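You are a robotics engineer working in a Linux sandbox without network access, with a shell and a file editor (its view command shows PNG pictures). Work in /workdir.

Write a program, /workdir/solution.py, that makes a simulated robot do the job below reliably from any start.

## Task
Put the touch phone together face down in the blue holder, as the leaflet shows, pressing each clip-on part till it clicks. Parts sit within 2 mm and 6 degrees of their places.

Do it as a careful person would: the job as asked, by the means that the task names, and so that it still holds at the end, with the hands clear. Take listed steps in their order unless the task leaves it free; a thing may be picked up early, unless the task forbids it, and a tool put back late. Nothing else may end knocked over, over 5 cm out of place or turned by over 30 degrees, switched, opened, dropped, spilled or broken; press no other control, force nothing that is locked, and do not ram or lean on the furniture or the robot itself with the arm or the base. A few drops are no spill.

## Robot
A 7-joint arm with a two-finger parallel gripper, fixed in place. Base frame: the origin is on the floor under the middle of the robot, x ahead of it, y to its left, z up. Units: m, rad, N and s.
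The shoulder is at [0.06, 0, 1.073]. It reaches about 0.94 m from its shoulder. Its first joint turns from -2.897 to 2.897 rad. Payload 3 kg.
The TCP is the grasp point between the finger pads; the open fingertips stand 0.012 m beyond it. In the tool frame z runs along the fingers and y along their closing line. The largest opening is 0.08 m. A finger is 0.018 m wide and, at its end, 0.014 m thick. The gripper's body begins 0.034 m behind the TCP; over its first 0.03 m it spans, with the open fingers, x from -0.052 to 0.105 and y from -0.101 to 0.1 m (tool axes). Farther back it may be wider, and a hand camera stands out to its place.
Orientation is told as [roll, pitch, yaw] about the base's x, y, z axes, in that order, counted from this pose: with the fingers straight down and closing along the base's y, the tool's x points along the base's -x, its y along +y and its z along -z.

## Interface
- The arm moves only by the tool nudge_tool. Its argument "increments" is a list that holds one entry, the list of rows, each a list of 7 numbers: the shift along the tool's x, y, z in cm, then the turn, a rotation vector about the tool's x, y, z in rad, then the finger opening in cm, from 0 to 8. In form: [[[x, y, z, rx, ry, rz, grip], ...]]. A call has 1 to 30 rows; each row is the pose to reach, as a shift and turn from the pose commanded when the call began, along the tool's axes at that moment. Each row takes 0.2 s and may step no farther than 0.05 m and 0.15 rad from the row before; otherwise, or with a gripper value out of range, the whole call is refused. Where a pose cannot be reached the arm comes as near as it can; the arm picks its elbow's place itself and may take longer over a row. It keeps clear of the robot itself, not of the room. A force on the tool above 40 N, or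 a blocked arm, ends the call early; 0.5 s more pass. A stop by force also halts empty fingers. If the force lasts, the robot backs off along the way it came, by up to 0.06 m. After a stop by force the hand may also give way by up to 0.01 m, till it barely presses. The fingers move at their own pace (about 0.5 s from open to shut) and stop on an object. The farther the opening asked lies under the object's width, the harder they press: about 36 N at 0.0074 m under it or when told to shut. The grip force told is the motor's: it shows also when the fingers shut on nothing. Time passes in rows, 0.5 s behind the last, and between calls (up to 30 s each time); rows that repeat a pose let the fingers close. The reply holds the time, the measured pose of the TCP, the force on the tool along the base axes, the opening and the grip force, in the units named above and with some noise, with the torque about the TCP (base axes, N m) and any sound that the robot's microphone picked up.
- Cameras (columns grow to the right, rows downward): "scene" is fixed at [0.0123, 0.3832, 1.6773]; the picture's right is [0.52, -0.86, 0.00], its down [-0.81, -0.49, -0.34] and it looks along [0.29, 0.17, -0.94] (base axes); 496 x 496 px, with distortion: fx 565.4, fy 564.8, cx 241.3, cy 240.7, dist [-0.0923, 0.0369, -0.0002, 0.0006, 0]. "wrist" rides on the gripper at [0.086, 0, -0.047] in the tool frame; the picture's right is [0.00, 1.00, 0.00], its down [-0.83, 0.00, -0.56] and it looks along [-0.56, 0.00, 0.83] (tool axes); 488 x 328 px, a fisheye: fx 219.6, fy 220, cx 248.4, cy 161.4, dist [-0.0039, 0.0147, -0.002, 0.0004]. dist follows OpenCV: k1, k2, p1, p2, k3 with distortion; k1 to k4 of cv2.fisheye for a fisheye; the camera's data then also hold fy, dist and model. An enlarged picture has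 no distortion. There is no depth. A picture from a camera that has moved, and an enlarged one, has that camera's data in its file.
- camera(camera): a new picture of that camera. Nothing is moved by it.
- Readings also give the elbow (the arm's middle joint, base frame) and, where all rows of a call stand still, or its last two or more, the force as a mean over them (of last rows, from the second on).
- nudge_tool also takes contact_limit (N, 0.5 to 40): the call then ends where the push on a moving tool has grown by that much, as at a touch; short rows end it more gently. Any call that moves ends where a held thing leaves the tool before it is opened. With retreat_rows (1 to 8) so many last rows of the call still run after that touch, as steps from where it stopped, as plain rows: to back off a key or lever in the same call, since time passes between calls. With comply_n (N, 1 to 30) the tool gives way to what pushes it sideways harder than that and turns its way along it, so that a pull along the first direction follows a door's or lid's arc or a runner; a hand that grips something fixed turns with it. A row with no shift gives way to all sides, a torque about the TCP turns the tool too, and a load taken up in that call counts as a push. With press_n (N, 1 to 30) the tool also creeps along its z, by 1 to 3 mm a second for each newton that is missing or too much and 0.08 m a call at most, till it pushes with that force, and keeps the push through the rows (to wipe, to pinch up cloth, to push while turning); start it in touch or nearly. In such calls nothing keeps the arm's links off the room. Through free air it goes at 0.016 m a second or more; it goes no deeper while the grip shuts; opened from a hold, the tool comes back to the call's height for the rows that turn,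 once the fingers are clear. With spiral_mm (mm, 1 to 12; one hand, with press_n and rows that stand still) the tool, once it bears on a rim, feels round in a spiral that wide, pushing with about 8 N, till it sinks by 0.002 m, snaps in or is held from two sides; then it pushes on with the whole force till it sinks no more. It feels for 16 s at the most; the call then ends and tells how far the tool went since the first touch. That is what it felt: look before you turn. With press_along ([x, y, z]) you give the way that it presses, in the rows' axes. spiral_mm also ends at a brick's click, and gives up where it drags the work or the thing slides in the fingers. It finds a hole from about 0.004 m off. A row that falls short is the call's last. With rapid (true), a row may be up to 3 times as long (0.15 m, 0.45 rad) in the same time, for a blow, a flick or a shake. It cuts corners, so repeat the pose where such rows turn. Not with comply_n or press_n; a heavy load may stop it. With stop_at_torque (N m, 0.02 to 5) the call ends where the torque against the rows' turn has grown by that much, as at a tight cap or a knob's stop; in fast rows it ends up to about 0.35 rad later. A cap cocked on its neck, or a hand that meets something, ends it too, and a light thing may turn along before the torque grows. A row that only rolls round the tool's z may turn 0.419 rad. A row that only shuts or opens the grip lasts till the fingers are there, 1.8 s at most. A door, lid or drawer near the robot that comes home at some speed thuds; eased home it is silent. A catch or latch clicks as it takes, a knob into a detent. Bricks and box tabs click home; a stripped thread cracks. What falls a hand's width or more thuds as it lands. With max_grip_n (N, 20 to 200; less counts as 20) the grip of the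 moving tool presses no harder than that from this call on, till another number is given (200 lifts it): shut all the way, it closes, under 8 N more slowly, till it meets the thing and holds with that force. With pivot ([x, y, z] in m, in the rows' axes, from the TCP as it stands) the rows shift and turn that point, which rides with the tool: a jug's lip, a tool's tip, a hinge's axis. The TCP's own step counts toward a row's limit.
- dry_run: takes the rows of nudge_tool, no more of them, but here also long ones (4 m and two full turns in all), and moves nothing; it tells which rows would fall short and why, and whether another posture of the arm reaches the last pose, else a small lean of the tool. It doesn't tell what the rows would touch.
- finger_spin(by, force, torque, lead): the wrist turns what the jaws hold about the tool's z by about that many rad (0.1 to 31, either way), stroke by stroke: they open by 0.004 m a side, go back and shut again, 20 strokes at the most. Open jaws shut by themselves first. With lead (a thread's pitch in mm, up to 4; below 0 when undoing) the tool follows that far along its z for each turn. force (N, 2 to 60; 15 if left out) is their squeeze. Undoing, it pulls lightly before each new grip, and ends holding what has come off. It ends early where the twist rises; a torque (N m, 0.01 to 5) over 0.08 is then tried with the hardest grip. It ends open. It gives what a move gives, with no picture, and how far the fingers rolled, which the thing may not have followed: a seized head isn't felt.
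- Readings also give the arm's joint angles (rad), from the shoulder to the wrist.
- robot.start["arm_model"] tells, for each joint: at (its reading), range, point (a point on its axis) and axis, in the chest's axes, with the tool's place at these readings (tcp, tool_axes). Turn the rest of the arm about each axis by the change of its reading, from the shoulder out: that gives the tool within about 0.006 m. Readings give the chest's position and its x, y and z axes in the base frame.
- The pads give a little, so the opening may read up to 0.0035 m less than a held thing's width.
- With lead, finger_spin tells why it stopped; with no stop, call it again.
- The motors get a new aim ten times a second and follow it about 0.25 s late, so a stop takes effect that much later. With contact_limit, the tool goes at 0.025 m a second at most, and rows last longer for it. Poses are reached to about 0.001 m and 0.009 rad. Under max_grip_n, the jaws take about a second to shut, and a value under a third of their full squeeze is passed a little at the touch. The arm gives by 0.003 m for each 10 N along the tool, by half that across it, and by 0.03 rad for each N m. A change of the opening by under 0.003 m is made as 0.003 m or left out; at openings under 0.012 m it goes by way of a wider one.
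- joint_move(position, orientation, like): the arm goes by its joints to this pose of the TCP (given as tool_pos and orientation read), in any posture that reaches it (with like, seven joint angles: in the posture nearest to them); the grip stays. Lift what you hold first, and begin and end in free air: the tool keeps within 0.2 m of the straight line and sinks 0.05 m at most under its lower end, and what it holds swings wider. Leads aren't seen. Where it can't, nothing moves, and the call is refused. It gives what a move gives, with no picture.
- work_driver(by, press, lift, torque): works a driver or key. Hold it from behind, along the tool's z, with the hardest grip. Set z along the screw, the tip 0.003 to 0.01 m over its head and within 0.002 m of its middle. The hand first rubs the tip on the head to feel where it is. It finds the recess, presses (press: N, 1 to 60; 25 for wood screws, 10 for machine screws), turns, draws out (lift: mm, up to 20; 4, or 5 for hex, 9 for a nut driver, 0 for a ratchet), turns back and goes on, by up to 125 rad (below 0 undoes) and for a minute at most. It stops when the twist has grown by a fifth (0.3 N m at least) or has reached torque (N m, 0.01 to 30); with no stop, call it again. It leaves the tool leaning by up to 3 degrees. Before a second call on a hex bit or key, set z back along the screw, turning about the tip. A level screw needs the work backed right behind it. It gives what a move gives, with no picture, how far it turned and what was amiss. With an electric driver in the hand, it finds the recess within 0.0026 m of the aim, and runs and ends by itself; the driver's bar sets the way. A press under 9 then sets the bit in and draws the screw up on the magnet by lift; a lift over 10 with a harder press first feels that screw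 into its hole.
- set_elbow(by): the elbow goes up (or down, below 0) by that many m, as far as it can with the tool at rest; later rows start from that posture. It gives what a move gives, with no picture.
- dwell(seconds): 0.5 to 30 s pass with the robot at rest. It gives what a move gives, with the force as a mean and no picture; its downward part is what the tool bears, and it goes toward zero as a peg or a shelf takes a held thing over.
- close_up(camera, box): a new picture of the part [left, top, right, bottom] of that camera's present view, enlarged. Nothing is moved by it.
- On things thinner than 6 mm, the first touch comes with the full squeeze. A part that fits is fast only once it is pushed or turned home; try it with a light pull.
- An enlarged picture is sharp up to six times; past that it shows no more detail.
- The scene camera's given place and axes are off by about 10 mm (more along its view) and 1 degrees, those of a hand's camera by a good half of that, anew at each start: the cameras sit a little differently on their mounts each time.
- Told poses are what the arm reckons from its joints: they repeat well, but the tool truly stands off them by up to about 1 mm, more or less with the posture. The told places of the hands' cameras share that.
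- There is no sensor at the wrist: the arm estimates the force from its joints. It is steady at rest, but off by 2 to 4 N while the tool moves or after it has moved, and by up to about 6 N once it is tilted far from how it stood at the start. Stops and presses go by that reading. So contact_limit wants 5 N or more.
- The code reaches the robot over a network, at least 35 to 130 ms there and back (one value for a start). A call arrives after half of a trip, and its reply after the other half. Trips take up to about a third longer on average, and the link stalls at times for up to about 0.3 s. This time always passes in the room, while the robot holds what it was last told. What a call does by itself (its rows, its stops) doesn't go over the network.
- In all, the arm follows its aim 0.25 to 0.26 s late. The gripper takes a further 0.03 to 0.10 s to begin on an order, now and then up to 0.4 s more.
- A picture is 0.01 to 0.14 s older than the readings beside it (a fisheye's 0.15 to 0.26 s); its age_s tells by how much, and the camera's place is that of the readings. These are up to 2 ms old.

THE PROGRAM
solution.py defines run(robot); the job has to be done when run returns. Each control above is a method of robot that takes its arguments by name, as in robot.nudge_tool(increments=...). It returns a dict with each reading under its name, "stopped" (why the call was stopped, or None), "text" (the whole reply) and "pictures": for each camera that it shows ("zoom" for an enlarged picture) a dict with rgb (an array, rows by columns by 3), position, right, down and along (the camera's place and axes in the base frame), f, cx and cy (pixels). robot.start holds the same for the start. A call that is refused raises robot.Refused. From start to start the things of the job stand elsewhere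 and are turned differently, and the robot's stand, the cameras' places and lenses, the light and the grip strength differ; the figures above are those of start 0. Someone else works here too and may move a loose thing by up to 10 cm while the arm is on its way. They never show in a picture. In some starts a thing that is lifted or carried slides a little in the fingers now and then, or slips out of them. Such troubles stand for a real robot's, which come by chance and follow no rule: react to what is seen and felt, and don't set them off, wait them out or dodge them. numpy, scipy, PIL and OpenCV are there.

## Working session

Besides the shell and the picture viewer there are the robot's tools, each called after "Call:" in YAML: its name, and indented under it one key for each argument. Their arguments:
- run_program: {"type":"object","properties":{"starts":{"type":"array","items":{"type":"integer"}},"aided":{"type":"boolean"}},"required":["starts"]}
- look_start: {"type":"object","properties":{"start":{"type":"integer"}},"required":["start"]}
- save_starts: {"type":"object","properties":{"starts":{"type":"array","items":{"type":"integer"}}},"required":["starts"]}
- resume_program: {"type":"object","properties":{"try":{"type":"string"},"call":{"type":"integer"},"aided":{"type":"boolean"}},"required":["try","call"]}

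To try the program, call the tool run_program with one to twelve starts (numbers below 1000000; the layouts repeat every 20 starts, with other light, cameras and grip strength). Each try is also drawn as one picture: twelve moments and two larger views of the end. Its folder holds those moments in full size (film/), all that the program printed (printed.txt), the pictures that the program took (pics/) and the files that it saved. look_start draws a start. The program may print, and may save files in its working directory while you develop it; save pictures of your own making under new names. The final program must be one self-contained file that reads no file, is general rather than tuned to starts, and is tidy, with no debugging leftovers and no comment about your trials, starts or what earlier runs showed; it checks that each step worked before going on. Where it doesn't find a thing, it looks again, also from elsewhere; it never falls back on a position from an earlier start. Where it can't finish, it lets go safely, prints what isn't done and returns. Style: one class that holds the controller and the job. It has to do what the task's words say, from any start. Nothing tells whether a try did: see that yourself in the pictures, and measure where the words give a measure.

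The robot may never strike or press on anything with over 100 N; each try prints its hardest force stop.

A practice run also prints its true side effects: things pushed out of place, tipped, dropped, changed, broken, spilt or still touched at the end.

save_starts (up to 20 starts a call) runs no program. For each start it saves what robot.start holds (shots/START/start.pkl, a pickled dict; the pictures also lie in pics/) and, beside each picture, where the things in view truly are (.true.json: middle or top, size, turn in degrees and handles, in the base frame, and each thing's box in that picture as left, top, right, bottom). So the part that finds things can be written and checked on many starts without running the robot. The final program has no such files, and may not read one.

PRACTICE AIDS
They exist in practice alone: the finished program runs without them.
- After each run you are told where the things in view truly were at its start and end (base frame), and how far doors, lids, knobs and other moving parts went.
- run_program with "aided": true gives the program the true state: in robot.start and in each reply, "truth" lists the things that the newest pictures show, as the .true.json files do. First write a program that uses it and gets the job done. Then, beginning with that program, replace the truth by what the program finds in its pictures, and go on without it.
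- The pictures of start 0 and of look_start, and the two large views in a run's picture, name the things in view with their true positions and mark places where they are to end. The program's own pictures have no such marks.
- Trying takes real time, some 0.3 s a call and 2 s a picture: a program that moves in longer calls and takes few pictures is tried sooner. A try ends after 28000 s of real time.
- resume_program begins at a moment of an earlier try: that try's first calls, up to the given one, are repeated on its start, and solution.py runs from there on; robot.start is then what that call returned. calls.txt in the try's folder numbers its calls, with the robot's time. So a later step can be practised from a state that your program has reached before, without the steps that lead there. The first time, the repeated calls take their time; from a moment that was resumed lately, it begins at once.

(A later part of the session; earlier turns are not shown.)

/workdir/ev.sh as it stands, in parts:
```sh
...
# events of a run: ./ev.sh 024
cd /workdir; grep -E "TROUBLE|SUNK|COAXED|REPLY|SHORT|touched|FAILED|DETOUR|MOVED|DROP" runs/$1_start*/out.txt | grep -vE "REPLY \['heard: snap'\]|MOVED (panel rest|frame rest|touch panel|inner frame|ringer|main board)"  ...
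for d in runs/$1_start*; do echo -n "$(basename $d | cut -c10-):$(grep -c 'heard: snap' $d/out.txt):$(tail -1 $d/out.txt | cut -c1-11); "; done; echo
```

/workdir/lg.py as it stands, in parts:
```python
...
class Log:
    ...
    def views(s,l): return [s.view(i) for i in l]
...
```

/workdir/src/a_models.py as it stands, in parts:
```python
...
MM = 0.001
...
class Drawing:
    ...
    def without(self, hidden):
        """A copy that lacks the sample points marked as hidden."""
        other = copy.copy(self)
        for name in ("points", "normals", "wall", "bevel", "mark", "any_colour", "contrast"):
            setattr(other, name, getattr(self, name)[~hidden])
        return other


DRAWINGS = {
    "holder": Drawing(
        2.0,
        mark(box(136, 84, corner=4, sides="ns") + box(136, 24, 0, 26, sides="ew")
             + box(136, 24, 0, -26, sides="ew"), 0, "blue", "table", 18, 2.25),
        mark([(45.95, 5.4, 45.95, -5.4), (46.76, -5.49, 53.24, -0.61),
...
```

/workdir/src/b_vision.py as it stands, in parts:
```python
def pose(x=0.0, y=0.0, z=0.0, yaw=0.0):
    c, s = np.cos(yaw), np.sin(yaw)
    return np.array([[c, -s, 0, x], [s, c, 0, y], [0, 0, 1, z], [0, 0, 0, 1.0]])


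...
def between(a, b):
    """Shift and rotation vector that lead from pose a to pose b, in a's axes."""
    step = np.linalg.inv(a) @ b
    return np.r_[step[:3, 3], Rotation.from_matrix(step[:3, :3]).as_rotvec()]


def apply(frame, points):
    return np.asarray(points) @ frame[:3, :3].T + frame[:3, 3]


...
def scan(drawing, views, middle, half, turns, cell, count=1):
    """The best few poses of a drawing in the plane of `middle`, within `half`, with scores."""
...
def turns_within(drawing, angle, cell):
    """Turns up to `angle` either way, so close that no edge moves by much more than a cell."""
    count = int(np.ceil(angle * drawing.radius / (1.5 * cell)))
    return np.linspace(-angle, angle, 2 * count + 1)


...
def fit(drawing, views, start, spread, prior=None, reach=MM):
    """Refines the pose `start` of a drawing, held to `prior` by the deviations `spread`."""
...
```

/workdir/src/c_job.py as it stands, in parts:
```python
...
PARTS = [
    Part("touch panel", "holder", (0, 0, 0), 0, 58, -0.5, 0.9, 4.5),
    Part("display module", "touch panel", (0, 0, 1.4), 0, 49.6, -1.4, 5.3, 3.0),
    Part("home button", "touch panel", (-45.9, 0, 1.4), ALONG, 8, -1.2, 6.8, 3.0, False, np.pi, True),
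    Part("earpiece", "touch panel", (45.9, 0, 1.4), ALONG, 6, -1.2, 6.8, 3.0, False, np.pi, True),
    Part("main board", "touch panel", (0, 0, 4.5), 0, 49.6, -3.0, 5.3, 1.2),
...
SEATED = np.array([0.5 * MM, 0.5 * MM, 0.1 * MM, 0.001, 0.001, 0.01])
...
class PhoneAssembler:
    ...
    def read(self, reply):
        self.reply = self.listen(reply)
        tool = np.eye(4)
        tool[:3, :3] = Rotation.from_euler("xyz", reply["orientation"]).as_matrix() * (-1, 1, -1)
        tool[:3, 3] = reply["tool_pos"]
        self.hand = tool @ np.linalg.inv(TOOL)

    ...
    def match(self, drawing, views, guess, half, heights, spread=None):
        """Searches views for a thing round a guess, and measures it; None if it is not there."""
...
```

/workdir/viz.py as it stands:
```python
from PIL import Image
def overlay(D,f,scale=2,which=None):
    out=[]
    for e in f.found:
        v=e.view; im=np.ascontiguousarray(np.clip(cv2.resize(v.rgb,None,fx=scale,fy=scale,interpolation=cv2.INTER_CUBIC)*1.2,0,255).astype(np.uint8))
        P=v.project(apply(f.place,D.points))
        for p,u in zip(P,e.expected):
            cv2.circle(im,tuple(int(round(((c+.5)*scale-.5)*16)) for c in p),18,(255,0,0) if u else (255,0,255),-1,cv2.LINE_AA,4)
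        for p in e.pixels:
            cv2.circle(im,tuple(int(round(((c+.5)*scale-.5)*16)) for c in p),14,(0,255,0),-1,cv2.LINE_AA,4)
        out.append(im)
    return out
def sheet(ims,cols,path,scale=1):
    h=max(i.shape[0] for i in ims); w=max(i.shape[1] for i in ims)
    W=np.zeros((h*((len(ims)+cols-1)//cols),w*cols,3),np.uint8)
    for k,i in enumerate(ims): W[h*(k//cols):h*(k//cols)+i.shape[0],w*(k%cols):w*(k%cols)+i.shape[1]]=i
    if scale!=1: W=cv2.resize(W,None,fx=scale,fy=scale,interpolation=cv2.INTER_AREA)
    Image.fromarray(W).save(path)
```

View /workdir/pics/o.png

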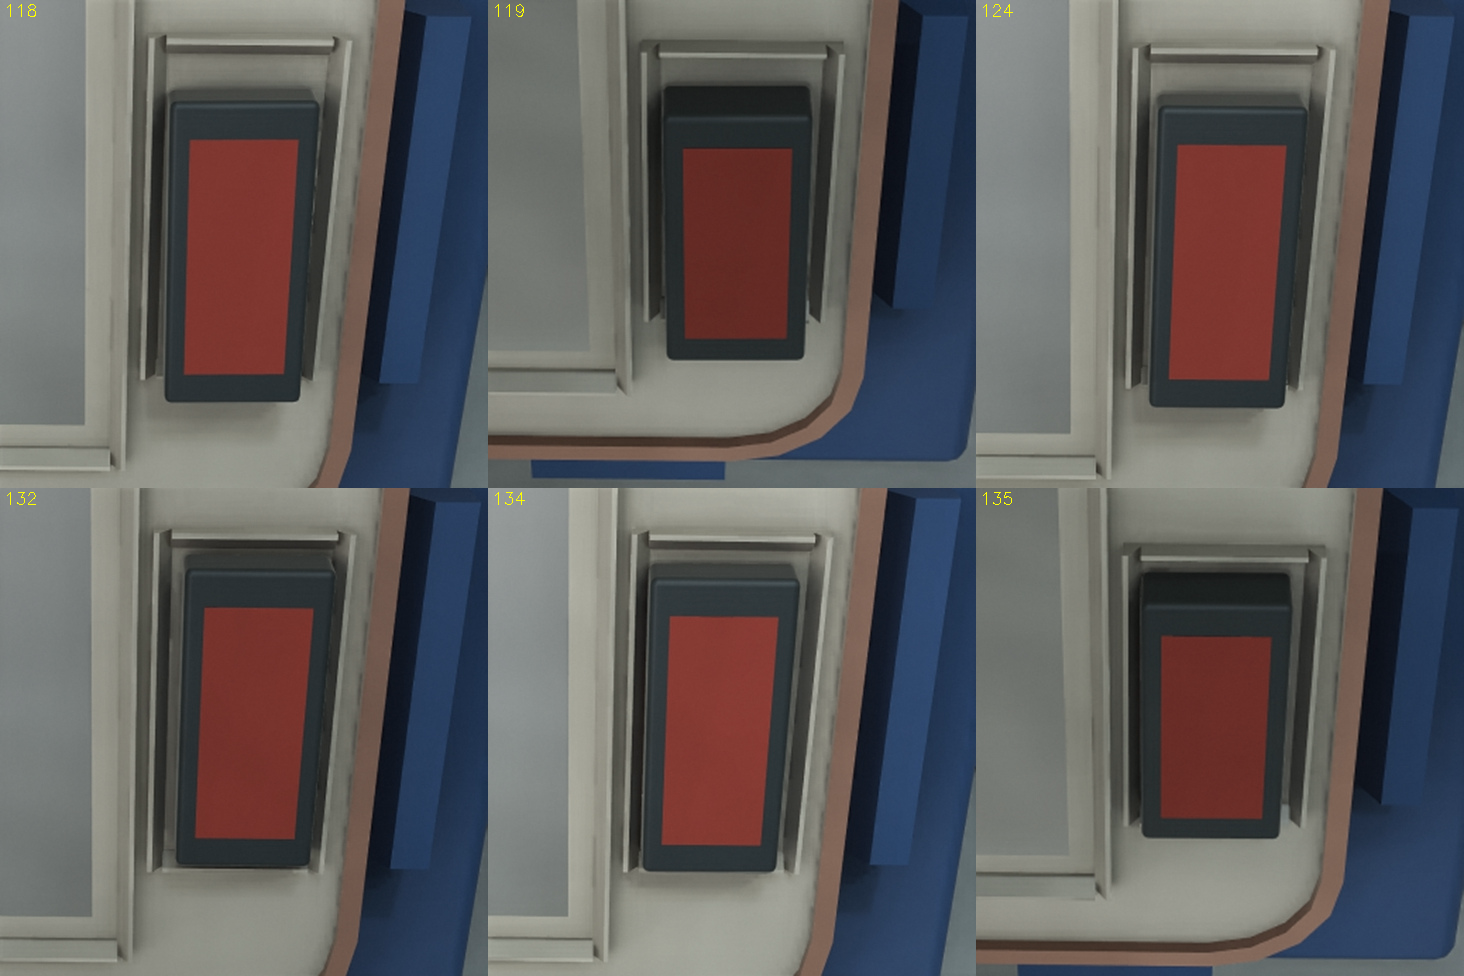

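```bash
cd /workdir && ls runs/032_start2
```

```text
calls.txt
film
film.png
log.pkl
out.txt
pics
printed.txt
replies.txt
solution.py
state_130.pkl
state_163.pkl
state_207.pkl
state_251.pkl
state_28.pkl
state_282.pkl
state_318.pkl
state_352.pkl
state_447.pkl
state_475.pkl
state_505.pkl
state_539.pkl
state_69.pkl
state_96.pkl
```

```bash
cd /workdir && grep -h " base " runs/032_start2/out.txt | cut -c1-150; grep -E " base " runs/03[12]_start*/out.txt | grep "inner frame" | sed 's/runs.//; s/.out.txt//' | awk '{print}' | cut -c1-130 | head -100; cat t6.py; python3 t6.py 32:2 43
```

```text
c32 base holder [-0.13  0.08 -0.02  0.05 -0.84 -0.08] q=1.00 w=1.00 fit#2 v12
c73 base touch panel [ 0.01 -0.05 -0.02  0.04  0.23  0.73] q=0.99 w=0.98 fit#6 v28
c100 base touch panel [ 0.05 -0.17 -0.08 -0.21  0.45  0.46] q=0.54 w=0.01 fit#10 v36
c134 base touch panel [-0.03 -0.03  0.13  0.24  0.31 -0.36] q=0.54 w=0.01 fit#15 v45
c167 base touch panel [ 0.02  0.28 -0.02  0.02 -0.09 -0.68] q=0.46 w=0.01 fit#20 v54
c211 base main board [-0.26 -0.04 -0.07 -0.04 -0.5   0.66] q=0.98 w=0.93 fit#26 v69
c255 base main board [-0.   -0.1  -0.23 -0.46 -0.15  0.98] q=0.90 w=0.79 fit#30 v83
c286 base touch panel [-0.03  0.32 -0.03  0.04  0.03 -3.73] q=0.52 w=0.02 fit#34 v91
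c322 base inner frame [ 0.11  0.39  0.16  0.1   0.35 -2.11] q=0.53 w=0.40 fit#38 v101
c358 base inner frame [ 0.26  0.48  0.06 -0.16 -0.01  0.61] q=0.53 w=0.32 fit#43 v112
c451 base inner frame [ 0.44 -1.22 -0.08  0.01 -0.08 -5.99] q=0.96 w=0.60 fit#55 v136
c479 base inner frame [-0.03  0.2  -0.14 -0.01  0.04  4.8 ] q=0.93 w=0.52 fit#59 v144
c511 base inner frame [ 0.17  0.01 -0.09  0.02  0.22  1.15] q=0.86 w=0.12 fit#63 v153
c543 base inner frame [ 0.15 -0.61  0.02  0.08  0.18 -0.  ] q=0.57 w=0.01 fit#67 v161
031_start33:c330 base inner frame [-0.09 -0.75 -0.12 -0.29  0.92  0.38] q=0.99 w=0.96 fit#39 v109
031_start33:c356 base inner frame [ 0.29  0.03 -0.07 -0.33 -0.26 -0.95] q=0.99 w=0.95 fit#43 v118
031_start33:c382 base inner frame [-0.07  0.04 -0.04 -0.08  0.15 -0.08] q=1.00 w=0.96 fit#47 v127
031_start33:c414 base inner frame [-0.1  -0.    0.05 -0.07 -0.39 -0.9 ] q=0.94 w=0.56 fit#51 v136
031_start33:c445 base inner frame [-0.43  0.09 -0.06 -0.07  0.49 -0.06] q=0.89 w=0.12 fit#55 v145
031_start33:c480 base inner frame [ 0.08 -0.08  0.03 -0.08  0.03 -0.86] q=0.58 w=0.02 fit#59 v155
031_start37:c336 base inner frame [-0.66 -0.38 -0.04 -0.07  0.4   1.6 ] q=1.00 w=1.00 fit#39 v109
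031_start37:c362 base inner frame [-0.06  0.03  0.02 -0.05 -0.34 -0.58] q=1.00 w=1.00 fit#43 v118
031_start37:c388 base inner frame [ 0.16  0.24  0.02 -0.13  0.61  0.02] q=1.00 w=1.00 fit#47 v127
031_start37:c419 base inner frame [-0.05 -0.16 -0.04 -0.16 -0.24  0.01] q=0.94 w=0.52 fit#51 v136
031_start37:c449 base inner frame [-0.24  0.75 -0.01 -0.08  0.12  2.66] q=0.88 w=0.12 fit#55 v145
031_start37:c480 base inner frame [-0.59  0.02 -0.05 -0.08 -0.4  -2.32] q=0.59 w=0.01 fit#59 v154
031_start39:c366 base inner frame [ 0.03 -0.25  0.08 -0.07  0.28  0.21] q=0.98 w=0.80 fit#42 v123
031_start39:c402 base inner frame [ 0.4   0.02 -0.   -0.69  0.07 -0.86] q=0.98 w=0.80 fit#47 v134
031_start39:c427 base inner frame [-0.2   0.14 -0.03 -0.2  -0.2  -0.04] q=0.97 w=0.60 fit#51 v143
031_start39:c461 base inner frame [ 0.04 -0.09  0.03 -0.06 -0.2   0.49] q=0.93 w=0.56 fit#55 v153
031_start39:c490 base inner frame [-0.51 -0.01 -0.09 -0.06 -0.64 -0.33] q=0.85 w=0.11 fit#59 v162
031_start39:c520 base inner frame [ 0.36  0.05  0.04  0.02 -0.51  0.22] q=0.64 w=0.16 fit#63 v171
031_start40:c328 base inner frame [-0.12 -1.12  0.18  0.36  0.09 -0.75] q=1.00 w=1.00 fit#38 v107
031_start40:c355 base inner frame [ 0.1   0.21  0.08  0.1  -0.6  -0.47] q=0.99 w=0.95 fit#42 v116
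031_start40:c381 base inner frame [ 0.33  0.01 -0.05 -0.18 -0.38  0.21] q=0.98 w=0.76 fit#46 v125
031_start40:c419 base inner frame [-0.19  0.5   0.07 -0.18 -0.35  1.13] q=0.95 w=0.56 fit#53 v136
031_start40:c451 base inner frame [-0.29 -0.4  -0.07 -0.06  0.12 -1.31] q=0.88 w=0.08 fit#57 v145
031_start40:c482 base inner frame [-0.04  0.9   0.01 -0.11 -0.43  0.76] q=0.59 w=0.06 fit#61 v154
031_start44:c333 base inner frame [ 0.76 -0.3  -0.18 -0.66 -0.24 -0.08] q=0.98 w=0.95 fit#38 v108
031_start44:c359 base inner frame [ 0.01  0.06  0.08 -0.08  0.08 -0.03] q=0.99 w=0.96 fit#42 v117
031_start44:c387 base inner frame [-0.21 -0.03  0.02 -0.02 -0.65 -0.41] q=1.00 w=1.00 fit#46 v126
031_start44:c416 base inner frame [ 0.02  0.02 -0.06  0.   -0.8  -0.56] q=0.94 w=0.60 fit#50 v135
031_start44:c449 base inner frame [ 0.08  0.45 -0.01  0.11 -0.52  1.14] q=0.89 w=0.12 fit#54 v144
031_start44:c483 base inner frame [-0.66 -0.12  0.07  0.15 -1.   -0.  ] q=0.65 w=0.10 fit#58 v153
031_start45:c348 base inner frame [-0.67 -0.62  0.27  0.32 -0.3  -0.58] q=0.98 w=0.93 fit#40 v118
031_start45:c375 base inner frame [-0.06  0.    0.21  0.28 -0.52 -0.  ] q=0.98 w=0.93 fit#44 v127
031_start45:c400 base inner frame [ 0.19 -0.24  0.18 -0.1  -0.58  0.13] q=0.99 w=0.98 fit#48 v136
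031_start45:c431 base inner frame [-0.    0.26  0.16 -0.12 -0.34 -0.33] q=0.95 w=0.52 fit#52 v145
031_start45:c461 base inner frame [-0.08  0.    0.16 -0.   -0.11 -1.13] q=0.87 w=0.08 fit#56 v154
031_start45:c495 base inner frame [-0.14  0.32  0.16 -0.04 -0.27  0.78] q=0.58 w=0.01 fit#60 v164
032_start10:c345 base inner frame [-0.05 -0.15  0.09  0.51 -0.02 -0.66] q=1.00 w=1.00 fit#41 v107
032_start10:c372 base inner frame [ 0.14  0.02  0.19  0.41 -0.08 -0.05] q=1.00 w=1.00 fit#45 v116
032_start10:c399 base inner frame [-0.08  0.03  0.15 -0.15  0.36 -0.13] q=0.99 w=0.88 fit#49 v124
032_start10:c430 base inner frame [-0.09  0.43 -0.11 -0.03  0.4   1.7 ] q=0.95 w=0.52 fit#53 v133
032_start10:c459 base inner frame [ 0.36  0.09  0.05 -0.07  0.02 -0.5 ] q=0.89 w=0.04 fit#57 v142
032_start10:c491 base inner frame [-0.36 -0.34  0.06 -0.1   0.23 -1.39] q=0.59 w=0.01 fit#61 v150
032_start2:c322 base inner frame [ 0.11  0.39  0.16  0.1   0.35 -2.11] q=0.53 w=0.40 fit#38 v101
032_start2:c358 base inner frame [ 0.26  0.48  0.06 -0.16 -0.01  0.61] q=0.53 w=0.32 fit#43 v112
032_start2:c451 base inner frame [ 0.44 -1.22 -0.08  0.01 -0.08 -5.99] q=0.96 w=0.60 fit#55 v136
032_start2:c479 base inner frame [-0.03  0.2  -0.14 -0.01  0.04  4.8 ] q=0.93 w=0.52 fit#59 v144
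032_start2:c511 base inner frame [ 0.17  0.01 -0.09  0.02  0.22  1.15] q=0.86 w=0.12 fit#63 v153
032_start2:c543 base inner frame [ 0.15 -0.61  0.02  0.08  0.18 -0.  ] q=0.57 w=0.01 fit#67 v161
032_start41:c344 base inner frame [ 0.24 -0.19 -0.02 -0.27 -0.42  0.61] q=1.00 w=1.00 fit#41 v113
032_start41:c369 base inner frame [ 0.01  0.15  0.   -0.16 -0.04 -0.18] q=1.00 w=1.00 fit#45 v121
032_start41:c394 base inner frame [ 0.11 -0.07 -0.09 -0.05 -0.83 -0.15] q=0.98 w=0.68 fit#49 v129
032_start41:c426 base inner frame [-0.13  0.48 -0.01  0.05 -0.08  2.27] q=0.94 w=0.56 fit#53 v137
032_start41:c457 base inner frame [-0.2   0.08 -0.12  0.17 -0.46 -1.99] q=0.89 w=0.12 fit#57 v145
032_start41:c486 base inner frame [ 0.11 -0.32 -0.16  0.11 -0.63 -0.41] q=0.59 w=0.01 fit#61 v153
032_start42:c331 base inner frame [ 0.42 -0.34  0.04  0.21  0.35 -1.31] q=1.00 w=0.99 fit#39 v103
032_start42:c357 base inner frame [ 0.21  0.04 -0.02  0.08 -0.04 -0.18] q=1.00 w=0.99 fit#43 v111
032_start42:c384 base inner frame [-0.18  0.03  0.03 -0.09  0.01 -0.83] q=0.98 w=0.92 fit#47 v119
032_start42:c412 base inner frame [ 0.11 -0.06 -0.07 -0.16  0.35  0.44] q=0.95 w=0.56 fit#51 v127
032_start42:c440 base inner frame [-0.09  0.44 -0.08 -0.08 -0.32 -2.57] q=0.87 w=0.12 fit#55 v135
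032_start42:c471 base inner frame [ 0.06  0.02  0.07 -0.09  0.02  2.94] q=0.60 w=0.01 fit#59 v143
032_start46:c333 base inner frame [-0.12 -0.42  0.03 -0.04 -0.32 -0.41] q=0.98 w=0.94 fit#38 v104
032_start46:c359 base inner frame [-0.09  0.19 -0.05 -0.04 -0.09 -0.36] q=0.99 w=0.96 fit#42 v112
032_start46:c385 base inner frame [ 0.13 -0.15  0.1  -0.11 -0.03  1.22] q=0.96 w=0.52 fit#46 v120
032_start46:c415 base inner frame [-0.08  0.3   0.1  -0.08  0.85  0.07] q=0.93 w=0.56 fit#50 v128
032_start46:c444 base inner frame [-0.04  0.13 -0.05 -0.05  0.1  -1.72] q=0.86 w=0.08 fit#54 v136
032_start46:c476 base inner frame [-0.25  0.15  0.03 -0.07  0.13  0.8 ] q=0.58 w=0.08 fit#58 v144
032_start48:c351 base inner frame [-0.41 -0.18  0.15  0.31  0.05  0.22] q=0.99 w=0.98 fit#41 v113
032_start48:c377 base inner frame [-0.01  0.01  0.22  0.45 -0.5  -0.09] q=1.00 w=0.99 fit#45 v121
032_start48:c403 base inner frame [ 0.19  0.3   0.05  0.04  0.05 -0.1 ] q=0.99 w=0.80 fit#49 v130
032_start48:c433 base inner frame [ 0.15 -0.06  0.09 -0.01  0.22 -1.24] q=0.95 w=0.52 fit#53 v139
032_start48:c462 base inner frame [-0.24 -0.1   0.19  0.06  0.04 -0.53] q=0.90 w=0.08 fit#57 v147
032_start48:c492 base inner frame [-0.18  0.55  0.2  -0.01 -0.03  1.78] q=0.60 w=0.01 fit#61 v155
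032_start49:c357 base inner frame [ 0.45 -0.99  0.01  0.15 -0.01  0.25] q=1.00 w=1.00 fit#40 v113
032_start49:c390 base inner frame [ 0.09 -0.26  0.04 -0.09 -0.14 -0.  ] q=1.00 w=1.00 fit#44 v122
032_start49:c414 base inner frame [ 0.27  0.06 -0.03 -0.01 -0.14 -0.1 ] q=0.98 w=0.72 fit#48 v131
032_start49:c444 base inner frame [ 0.13  0.19  0.03 -0.01  0.02 -0.57] q=0.94 w=0.52 fit#52 v139
032_start49:c473 base inner frame [-0.05  0.29 -0.09  0.04 -0.14  0.78] q=0.86 w=0.08 fit#56 v147
032_start49:c503 base inner frame [ 0.03  0.37  0.15 -0.01  0.26 -0.3 ] q=0.61 w=0.09 fit#60 v155
exec(open('lg.py').read())
ims=[]
for a in sys.argv[1:]:
    if ':' in a: G=Log(a); tag=a; continue
    k=int(a)
    w,n,pl,vs=G.fits[k]; V=G.views(vs)
    if w=='held':
        pass
    f=Fit(pl,0,0,[find_edges(DRAWINGS[n],v,pl,.4*MM) for v in V])
    o=overlay(DRAWINGS[n],f,1)
    for i in o: cv2.putText(i,'%s %d %s %s'%(tag,k,w,n),(4,16),0,.55,(255,255,0),1)
    ims+=o
sheet(ims,4 if len(ims)>9 else 3,'pics/o.png',.8 if len(ims)>9 else 1)
```

View /workdir/pics/o.png

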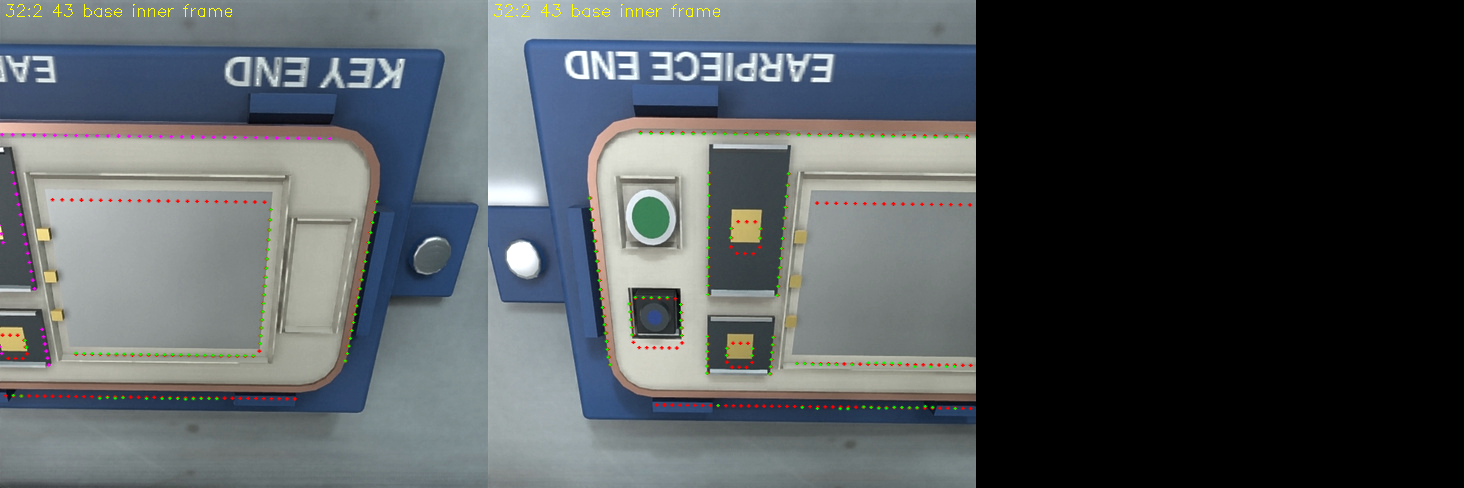

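```bash
cd /workdir && cat > t30.py <<'E'
exec(open('lg.py').read())
import re
t0=time.time()
for d in sorted(glob.glob('runs/03[12]_start*')+glob.glob('runs/025_start*')):
    if not __import__('os').path.exists(d+'/log.pkl'): continue
    m=re.match(r'runs/0*(\d+)_start(\d+)',d); G=Log('%s:%s'%m.groups())
    if G.dir[9:]!=d: continue
    for k,(w,n,pl,vs) in enumerate(G.fits):
        if w!='base': continue
        V=G.views(vs); D=DRAWINGS[n]
        old=fit(D,V,pl,SEATED)
        s,near=scan(D,V,pl,(2.4*MM,2.4*MM),turns_within(D,0.02,0.4*MM),0.4*MM)[0]
        new=fit(D,V,near,SEATED)
        e=between(old.place,new.place)*1000
        if np.abs(e[:2]).max()>0.2 or abs(e[5])>3: print(d[5:],k,n,'%.2f %.2f'%(old.quality,new.quality),'%.2f'%s,e)
    print('.',end='',flush=True)
print(time.time()-t0)
E
python3 t30.py
```

```text
025_start21 18 touch panel 0.46 0.40 0.38 [-2.34 -0.01 -0.    0.03  0.06  0.12]
.025_start22 20 touch panel 0.45 0.43 0.38 [-2.05  0.   -0.   -0.01 -0.04 -0.11]
.025_start23 20 touch panel 0.45 0.41 0.38 [-2.43  0.    0.01 -0.03 -0.02  0.02]
025_start23 58 inner frame 0.55 0.61 0.42 [-1.2  -0.02  0.06  0.04  0.17  0.31]
.025_start24 32 touch panel 0.53 0.50 0.31 [ 0.27 -0.    0.02  0.03  0.25  0.1 ]
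.025_start25 21 touch panel 0.49 0.46 0.40 [-2.01  0.   -0.02  0.01 -0.28 -0.04]
025_start25 55 inner frame 0.83 0.85 0.57 [ 0.25  0.   -0.   -0.05 -0.13 -0.05]
.025_start26 22 touch panel 0.46 0.42 0.39 [-1.98  0.   -0.02 -0.   -0.19  0.02]
.025_start28 18 touch panel 0.45 0.49 0.38 [-2.06  0.    0.05  0.04  0.11 -0.25]
..025_start30 18 touch panel 0.46 0.43 0.40 [-1.82  0.   -0.02 -0.01 -0.14 -0.09]
.025_start31 20 touch panel 0.45 0.43 0.38 [-2.46 -0.01 -0.01  0.05 -0.06  0.1 ]
.025_start35 18 touch panel 0.51 0.41 0.41 [-2.35 -0.   -0.    0.06 -0.09  0.01]
025_start35 36 inner frame 0.60 0.98 0.83 [-0.09 -2.11  0.01  0.14  0.19  0.88]
025_start35 57 inner frame 0.25 0.61 0.44 [ 0.2  -1.12  0.16  0.04  0.17 23.87]
..031_start33 21 touch panel 0.46 0.44 0.37 [-2.22 -0.    0.01  0.   -0.03  0.09]
.031_start37 20 touch panel 0.45 0.44 0.38 [-2.31  0.   -0.01  0.   -0.16 -0.01]
.031_start39 19 touch panel 0.60 0.59 0.54 [-0.01  0.71 -0.1  -1.17  0.   -0.87]
031_start39 24 touch panel 0.49 0.48 0.38 [-2.14 -0.   -0.    0.06 -0.06  0.14]
.031_start40 20 touch panel 0.46 0.37 0.41 [-2.21 -0.   -0.    0.01 -0.01  0.05]
.031_start41 20 touch panel 0.47 0.43 0.41 [-1.47 -0.    0.01  0.02  0.21  0.26]
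.031_start42 20 touch panel 0.45 0.45 0.35 [-1.92 -0.    0.02 -0.04 -0.08  0.08]
.031_start44 20 touch panel 0.47 0.44 0.39 [-2.01  0.   -0.02  0.   -0.17 -0.09]
031_start44 34 touch panel 0.52 0.54 0.39 [ 0.32 -0.    0.04 -0.01  0.24  0.21]
.031_start45 22 touch panel 0.46 0.41 0.39 [-1.67 -0.   -0.01  0.01 -0.12 -0.04]
.032_start10 22 touch panel 0.45 0.39 0.40 [-2.29 -0.01  0.    0.04 -0.02  0.24]
.032_start2 20 touch panel 0.46 0.40 0.36 [-1.83 -0.   -0.03  0.01 -0.19  0.01]
032_start2 38 inner frame 0.52 1.00 0.81 [ 0.04 -2.19  0.01 -0.09  0.36 -2.16]
032_start2 43 inner frame 0.53 0.99 0.80 [ 0.09 -2.19  0.11  0.01  0.11 -0.95]
.032_start26 20 touch panel 0.48 0.43 0.38 [-1.41 -0.   -0.    0.   -0.03  0.03]
.032_start41 20 touch panel 0.48 0.46 0.38 [-2.42  0.   -0.   -0.01 -0.08 -0.06]
.032_start42 21 touch panel 0.45 0.45 0.33 [-1.79 -0.   -0.   -0.03 -0.24 -0.05]
.032_start46 20 touch panel 0.46 0.47 0.37 [-1.71 -0.   -0.03 -0.   -0.04  0.23]
.032_start48 20 touch panel 0.50 0.44 0.38 [-3.09  0.   -0.01 -0.04 -0.24 -0.14]
.032_start49 22 touch panel 0.46 0.43 0.39 [-2.51  0.    0.02 -0.01  0.07 -0.21]
.37.444629430770874
```

```bash
cd /workdir && cat > t30.py <<'E'
exec(open('lg.py').read())
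import re
t0=time.time()
def uncovered(name,placed):
    drawing, names = DRAWINGS[name], list(placed)
    points = apply(placed[name], drawing.points)
    hidden = np.zeros(len(points), bool)
    for other in names[names.index(name) + 1:]:
        size = np.abs(DRAWINGS[other].points[:, :2]).max(axis=0) + MM
        hidden |= np.all(np.abs(apply(np.linalg.inv(placed[other]), points)[:, :2]) < size, axis=1)
    return drawing.without(hidden)
Q={}
for d in sorted(glob.glob('runs/03[12]_start*')+glob.glob('runs/025_start*')):
    if not __import__('os').path.exists(d+'/log.pkl'): continue
    m=re.match(r'runs/0*(\d+)_start(\d+)',d); G=Log('%s:%s'%m.groups())
    if G.dir[9:]!=d: continue
    i=-1
    for k,(w,n,pl,vs) in enumerate(G.fits):
        if w!='base': continue
        i+=1
        placed={'holder':G.placed['holder']}
        for p in PARTS[:i]: placed[p.name]=placed[p.base]@pose(*np.multiply(p.seat,MM))
        V=G.views(vs); D=uncovered(n,placed)
        old=fit(D,V,pl,SEATED)
        s,near=scan(D,V,pl,(2.4*MM,2.4*MM),turns_within(D,0.02,0.4*MM),0.4*MM)[0]
        new=fit(D,V,near,SEATED)
        e=between(pl,new.place)*1000
        Q.setdefault(PARTS[i].name,[]).append((new.quality,s,*e))
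        if np.abs(e[:2]).max()>0.2 or abs(e[5])>3: print(d[5:],k,n,'%.2f %.2f'%(old.quality,new.quality),'%.2f'%s,e)
for k,v in Q.items():
    v=np.array(v); print('%-15s'%k,np.median(v[:,:2],0),v[:,:2].min(0),np.median(v[:,2:],0))
print(time.time()-t0)
E
python3 t30.py
```

```text
025_start23 58 inner frame 0.94 1.00 0.79 [-1.2  -0.01  0.03  0.04 -0.07 -0.24]
025_start24 32 touch panel 1.00 1.00 0.63 [ 0.27 -0.01  0.07 -0.04  0.12  0.18]
025_start25 35 touch panel 1.00 1.00 0.69 [-0.29 -0.02 -0.07  0.04  0.07 -0.13]
025_start35 36 inner frame 0.60 0.98 0.83 [-0.08 -2.09  0.03 -0.01  0.35  0.64]
025_start35 57 inner frame 0.38 0.97 0.81 [ 0.15 -0.97  0.14  0.12  0.01 17.78]
031_start39 14 touch panel 1.00 1.00 0.79 [-0.04  0.27 -0.02 -0.12  0.07 -0.48]
031_start39 19 touch panel 1.00 1.00 0.75 [-0.02  0.58 -0.02 -0.23  0.05 -0.82]
031_start39 38 touch panel 1.00 1.00 0.64 [-0.4  -0.   -0.08 -0.46 -0.28 -0.  ]
031_start41 20 touch panel 1.00 1.00 0.65 [ 0.21 -0.    0.01 -0.   -0.32  0.03]
031_start44 34 touch panel 1.00 1.00 0.73 [ 0.3  -0.02  0.04 -0.    0.18  0.32]
032_start2 38 inner frame 0.52 1.00 0.81 [-0.02 -1.68 -0.   -0.2   0.57  0.91]
032_start2 43 inner frame 0.53 0.99 0.80 [ 0.1  -2.17  0.15 -0.16  0.08 -0.94]
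032_start26 20 touch panel 1.00 0.99 0.69 [ 0.47 -0.    0.05 -0.04  0.6  -0.11]
032_start41 20 touch panel 1.00 1.00 0.67 [-0.27  0.01 -0.05  0.03 -0.19  0.1 ]
032_start41 37 touch panel 1.00 1.00 0.67 [ 0.26 -0.   -0.03  0.03  0.05  0.25]
touch panel     [1.   0.63] [0.91 0.6 ] [ 0.   -0.   -0.    0.06  0.1   0.03]
display module  [0.99 0.8 ] [0.88 0.68] [-0.   -0.    0.   -0.01 -0.03 -0.  ]
home button     [1.   0.81] [1.   0.75] [-0.    0.    0.01  0.02  0.04  0.01]
earpiece        [1.   0.81] [1.   0.75] [ 0.    0.    0.01  0.01 -0.01 -0.  ]
main board      [1.   0.68] [0.99 0.61] [ 0.    0.    0.01 -0.    0.12 -0.01]
camera          [0.94 0.84] [0.85 0.78] [ 0.   -0.   -0.01  0.1  -0.42  0.03]
shield can      [0.93 0.85] [0.86 0.79] [ 0.01 -0.   -0.02  0.02 -0.42  0.04]
inner frame     [1.   0.68] [1.   0.62] [ 0.   -0.    0.01  0.01  0.08  0.05]
coin motor      [0.99 0.83] [0.94 0.78] [ 0.   -0.01  0.02 -0.05  0.02 -0.16]
ringer          [0.99 0.84] [0.95 0.77] [ 0.    0.    0.03 -0.03 -0.07 -0.17]
memory card     [0.99 0.84] [0.91 0.78] [ 0.01 -0.    0.   -0.08 -0.1  -0.09]
sim card        [0.98 0.85] [0.95 0.78] [ 0.01  0.    0.   -0.06 -0.03 -0.1 ]
battery         [1.   0.81] [0.94 0.72] [ 0.01  0.    0.   -0.01  0.07 -0.04]
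back cover      [1.   0.79] [0.94 0.74] [ 0.   -0.    0.02 -0.03  0.01 -0.11]
36.087684631347656
```

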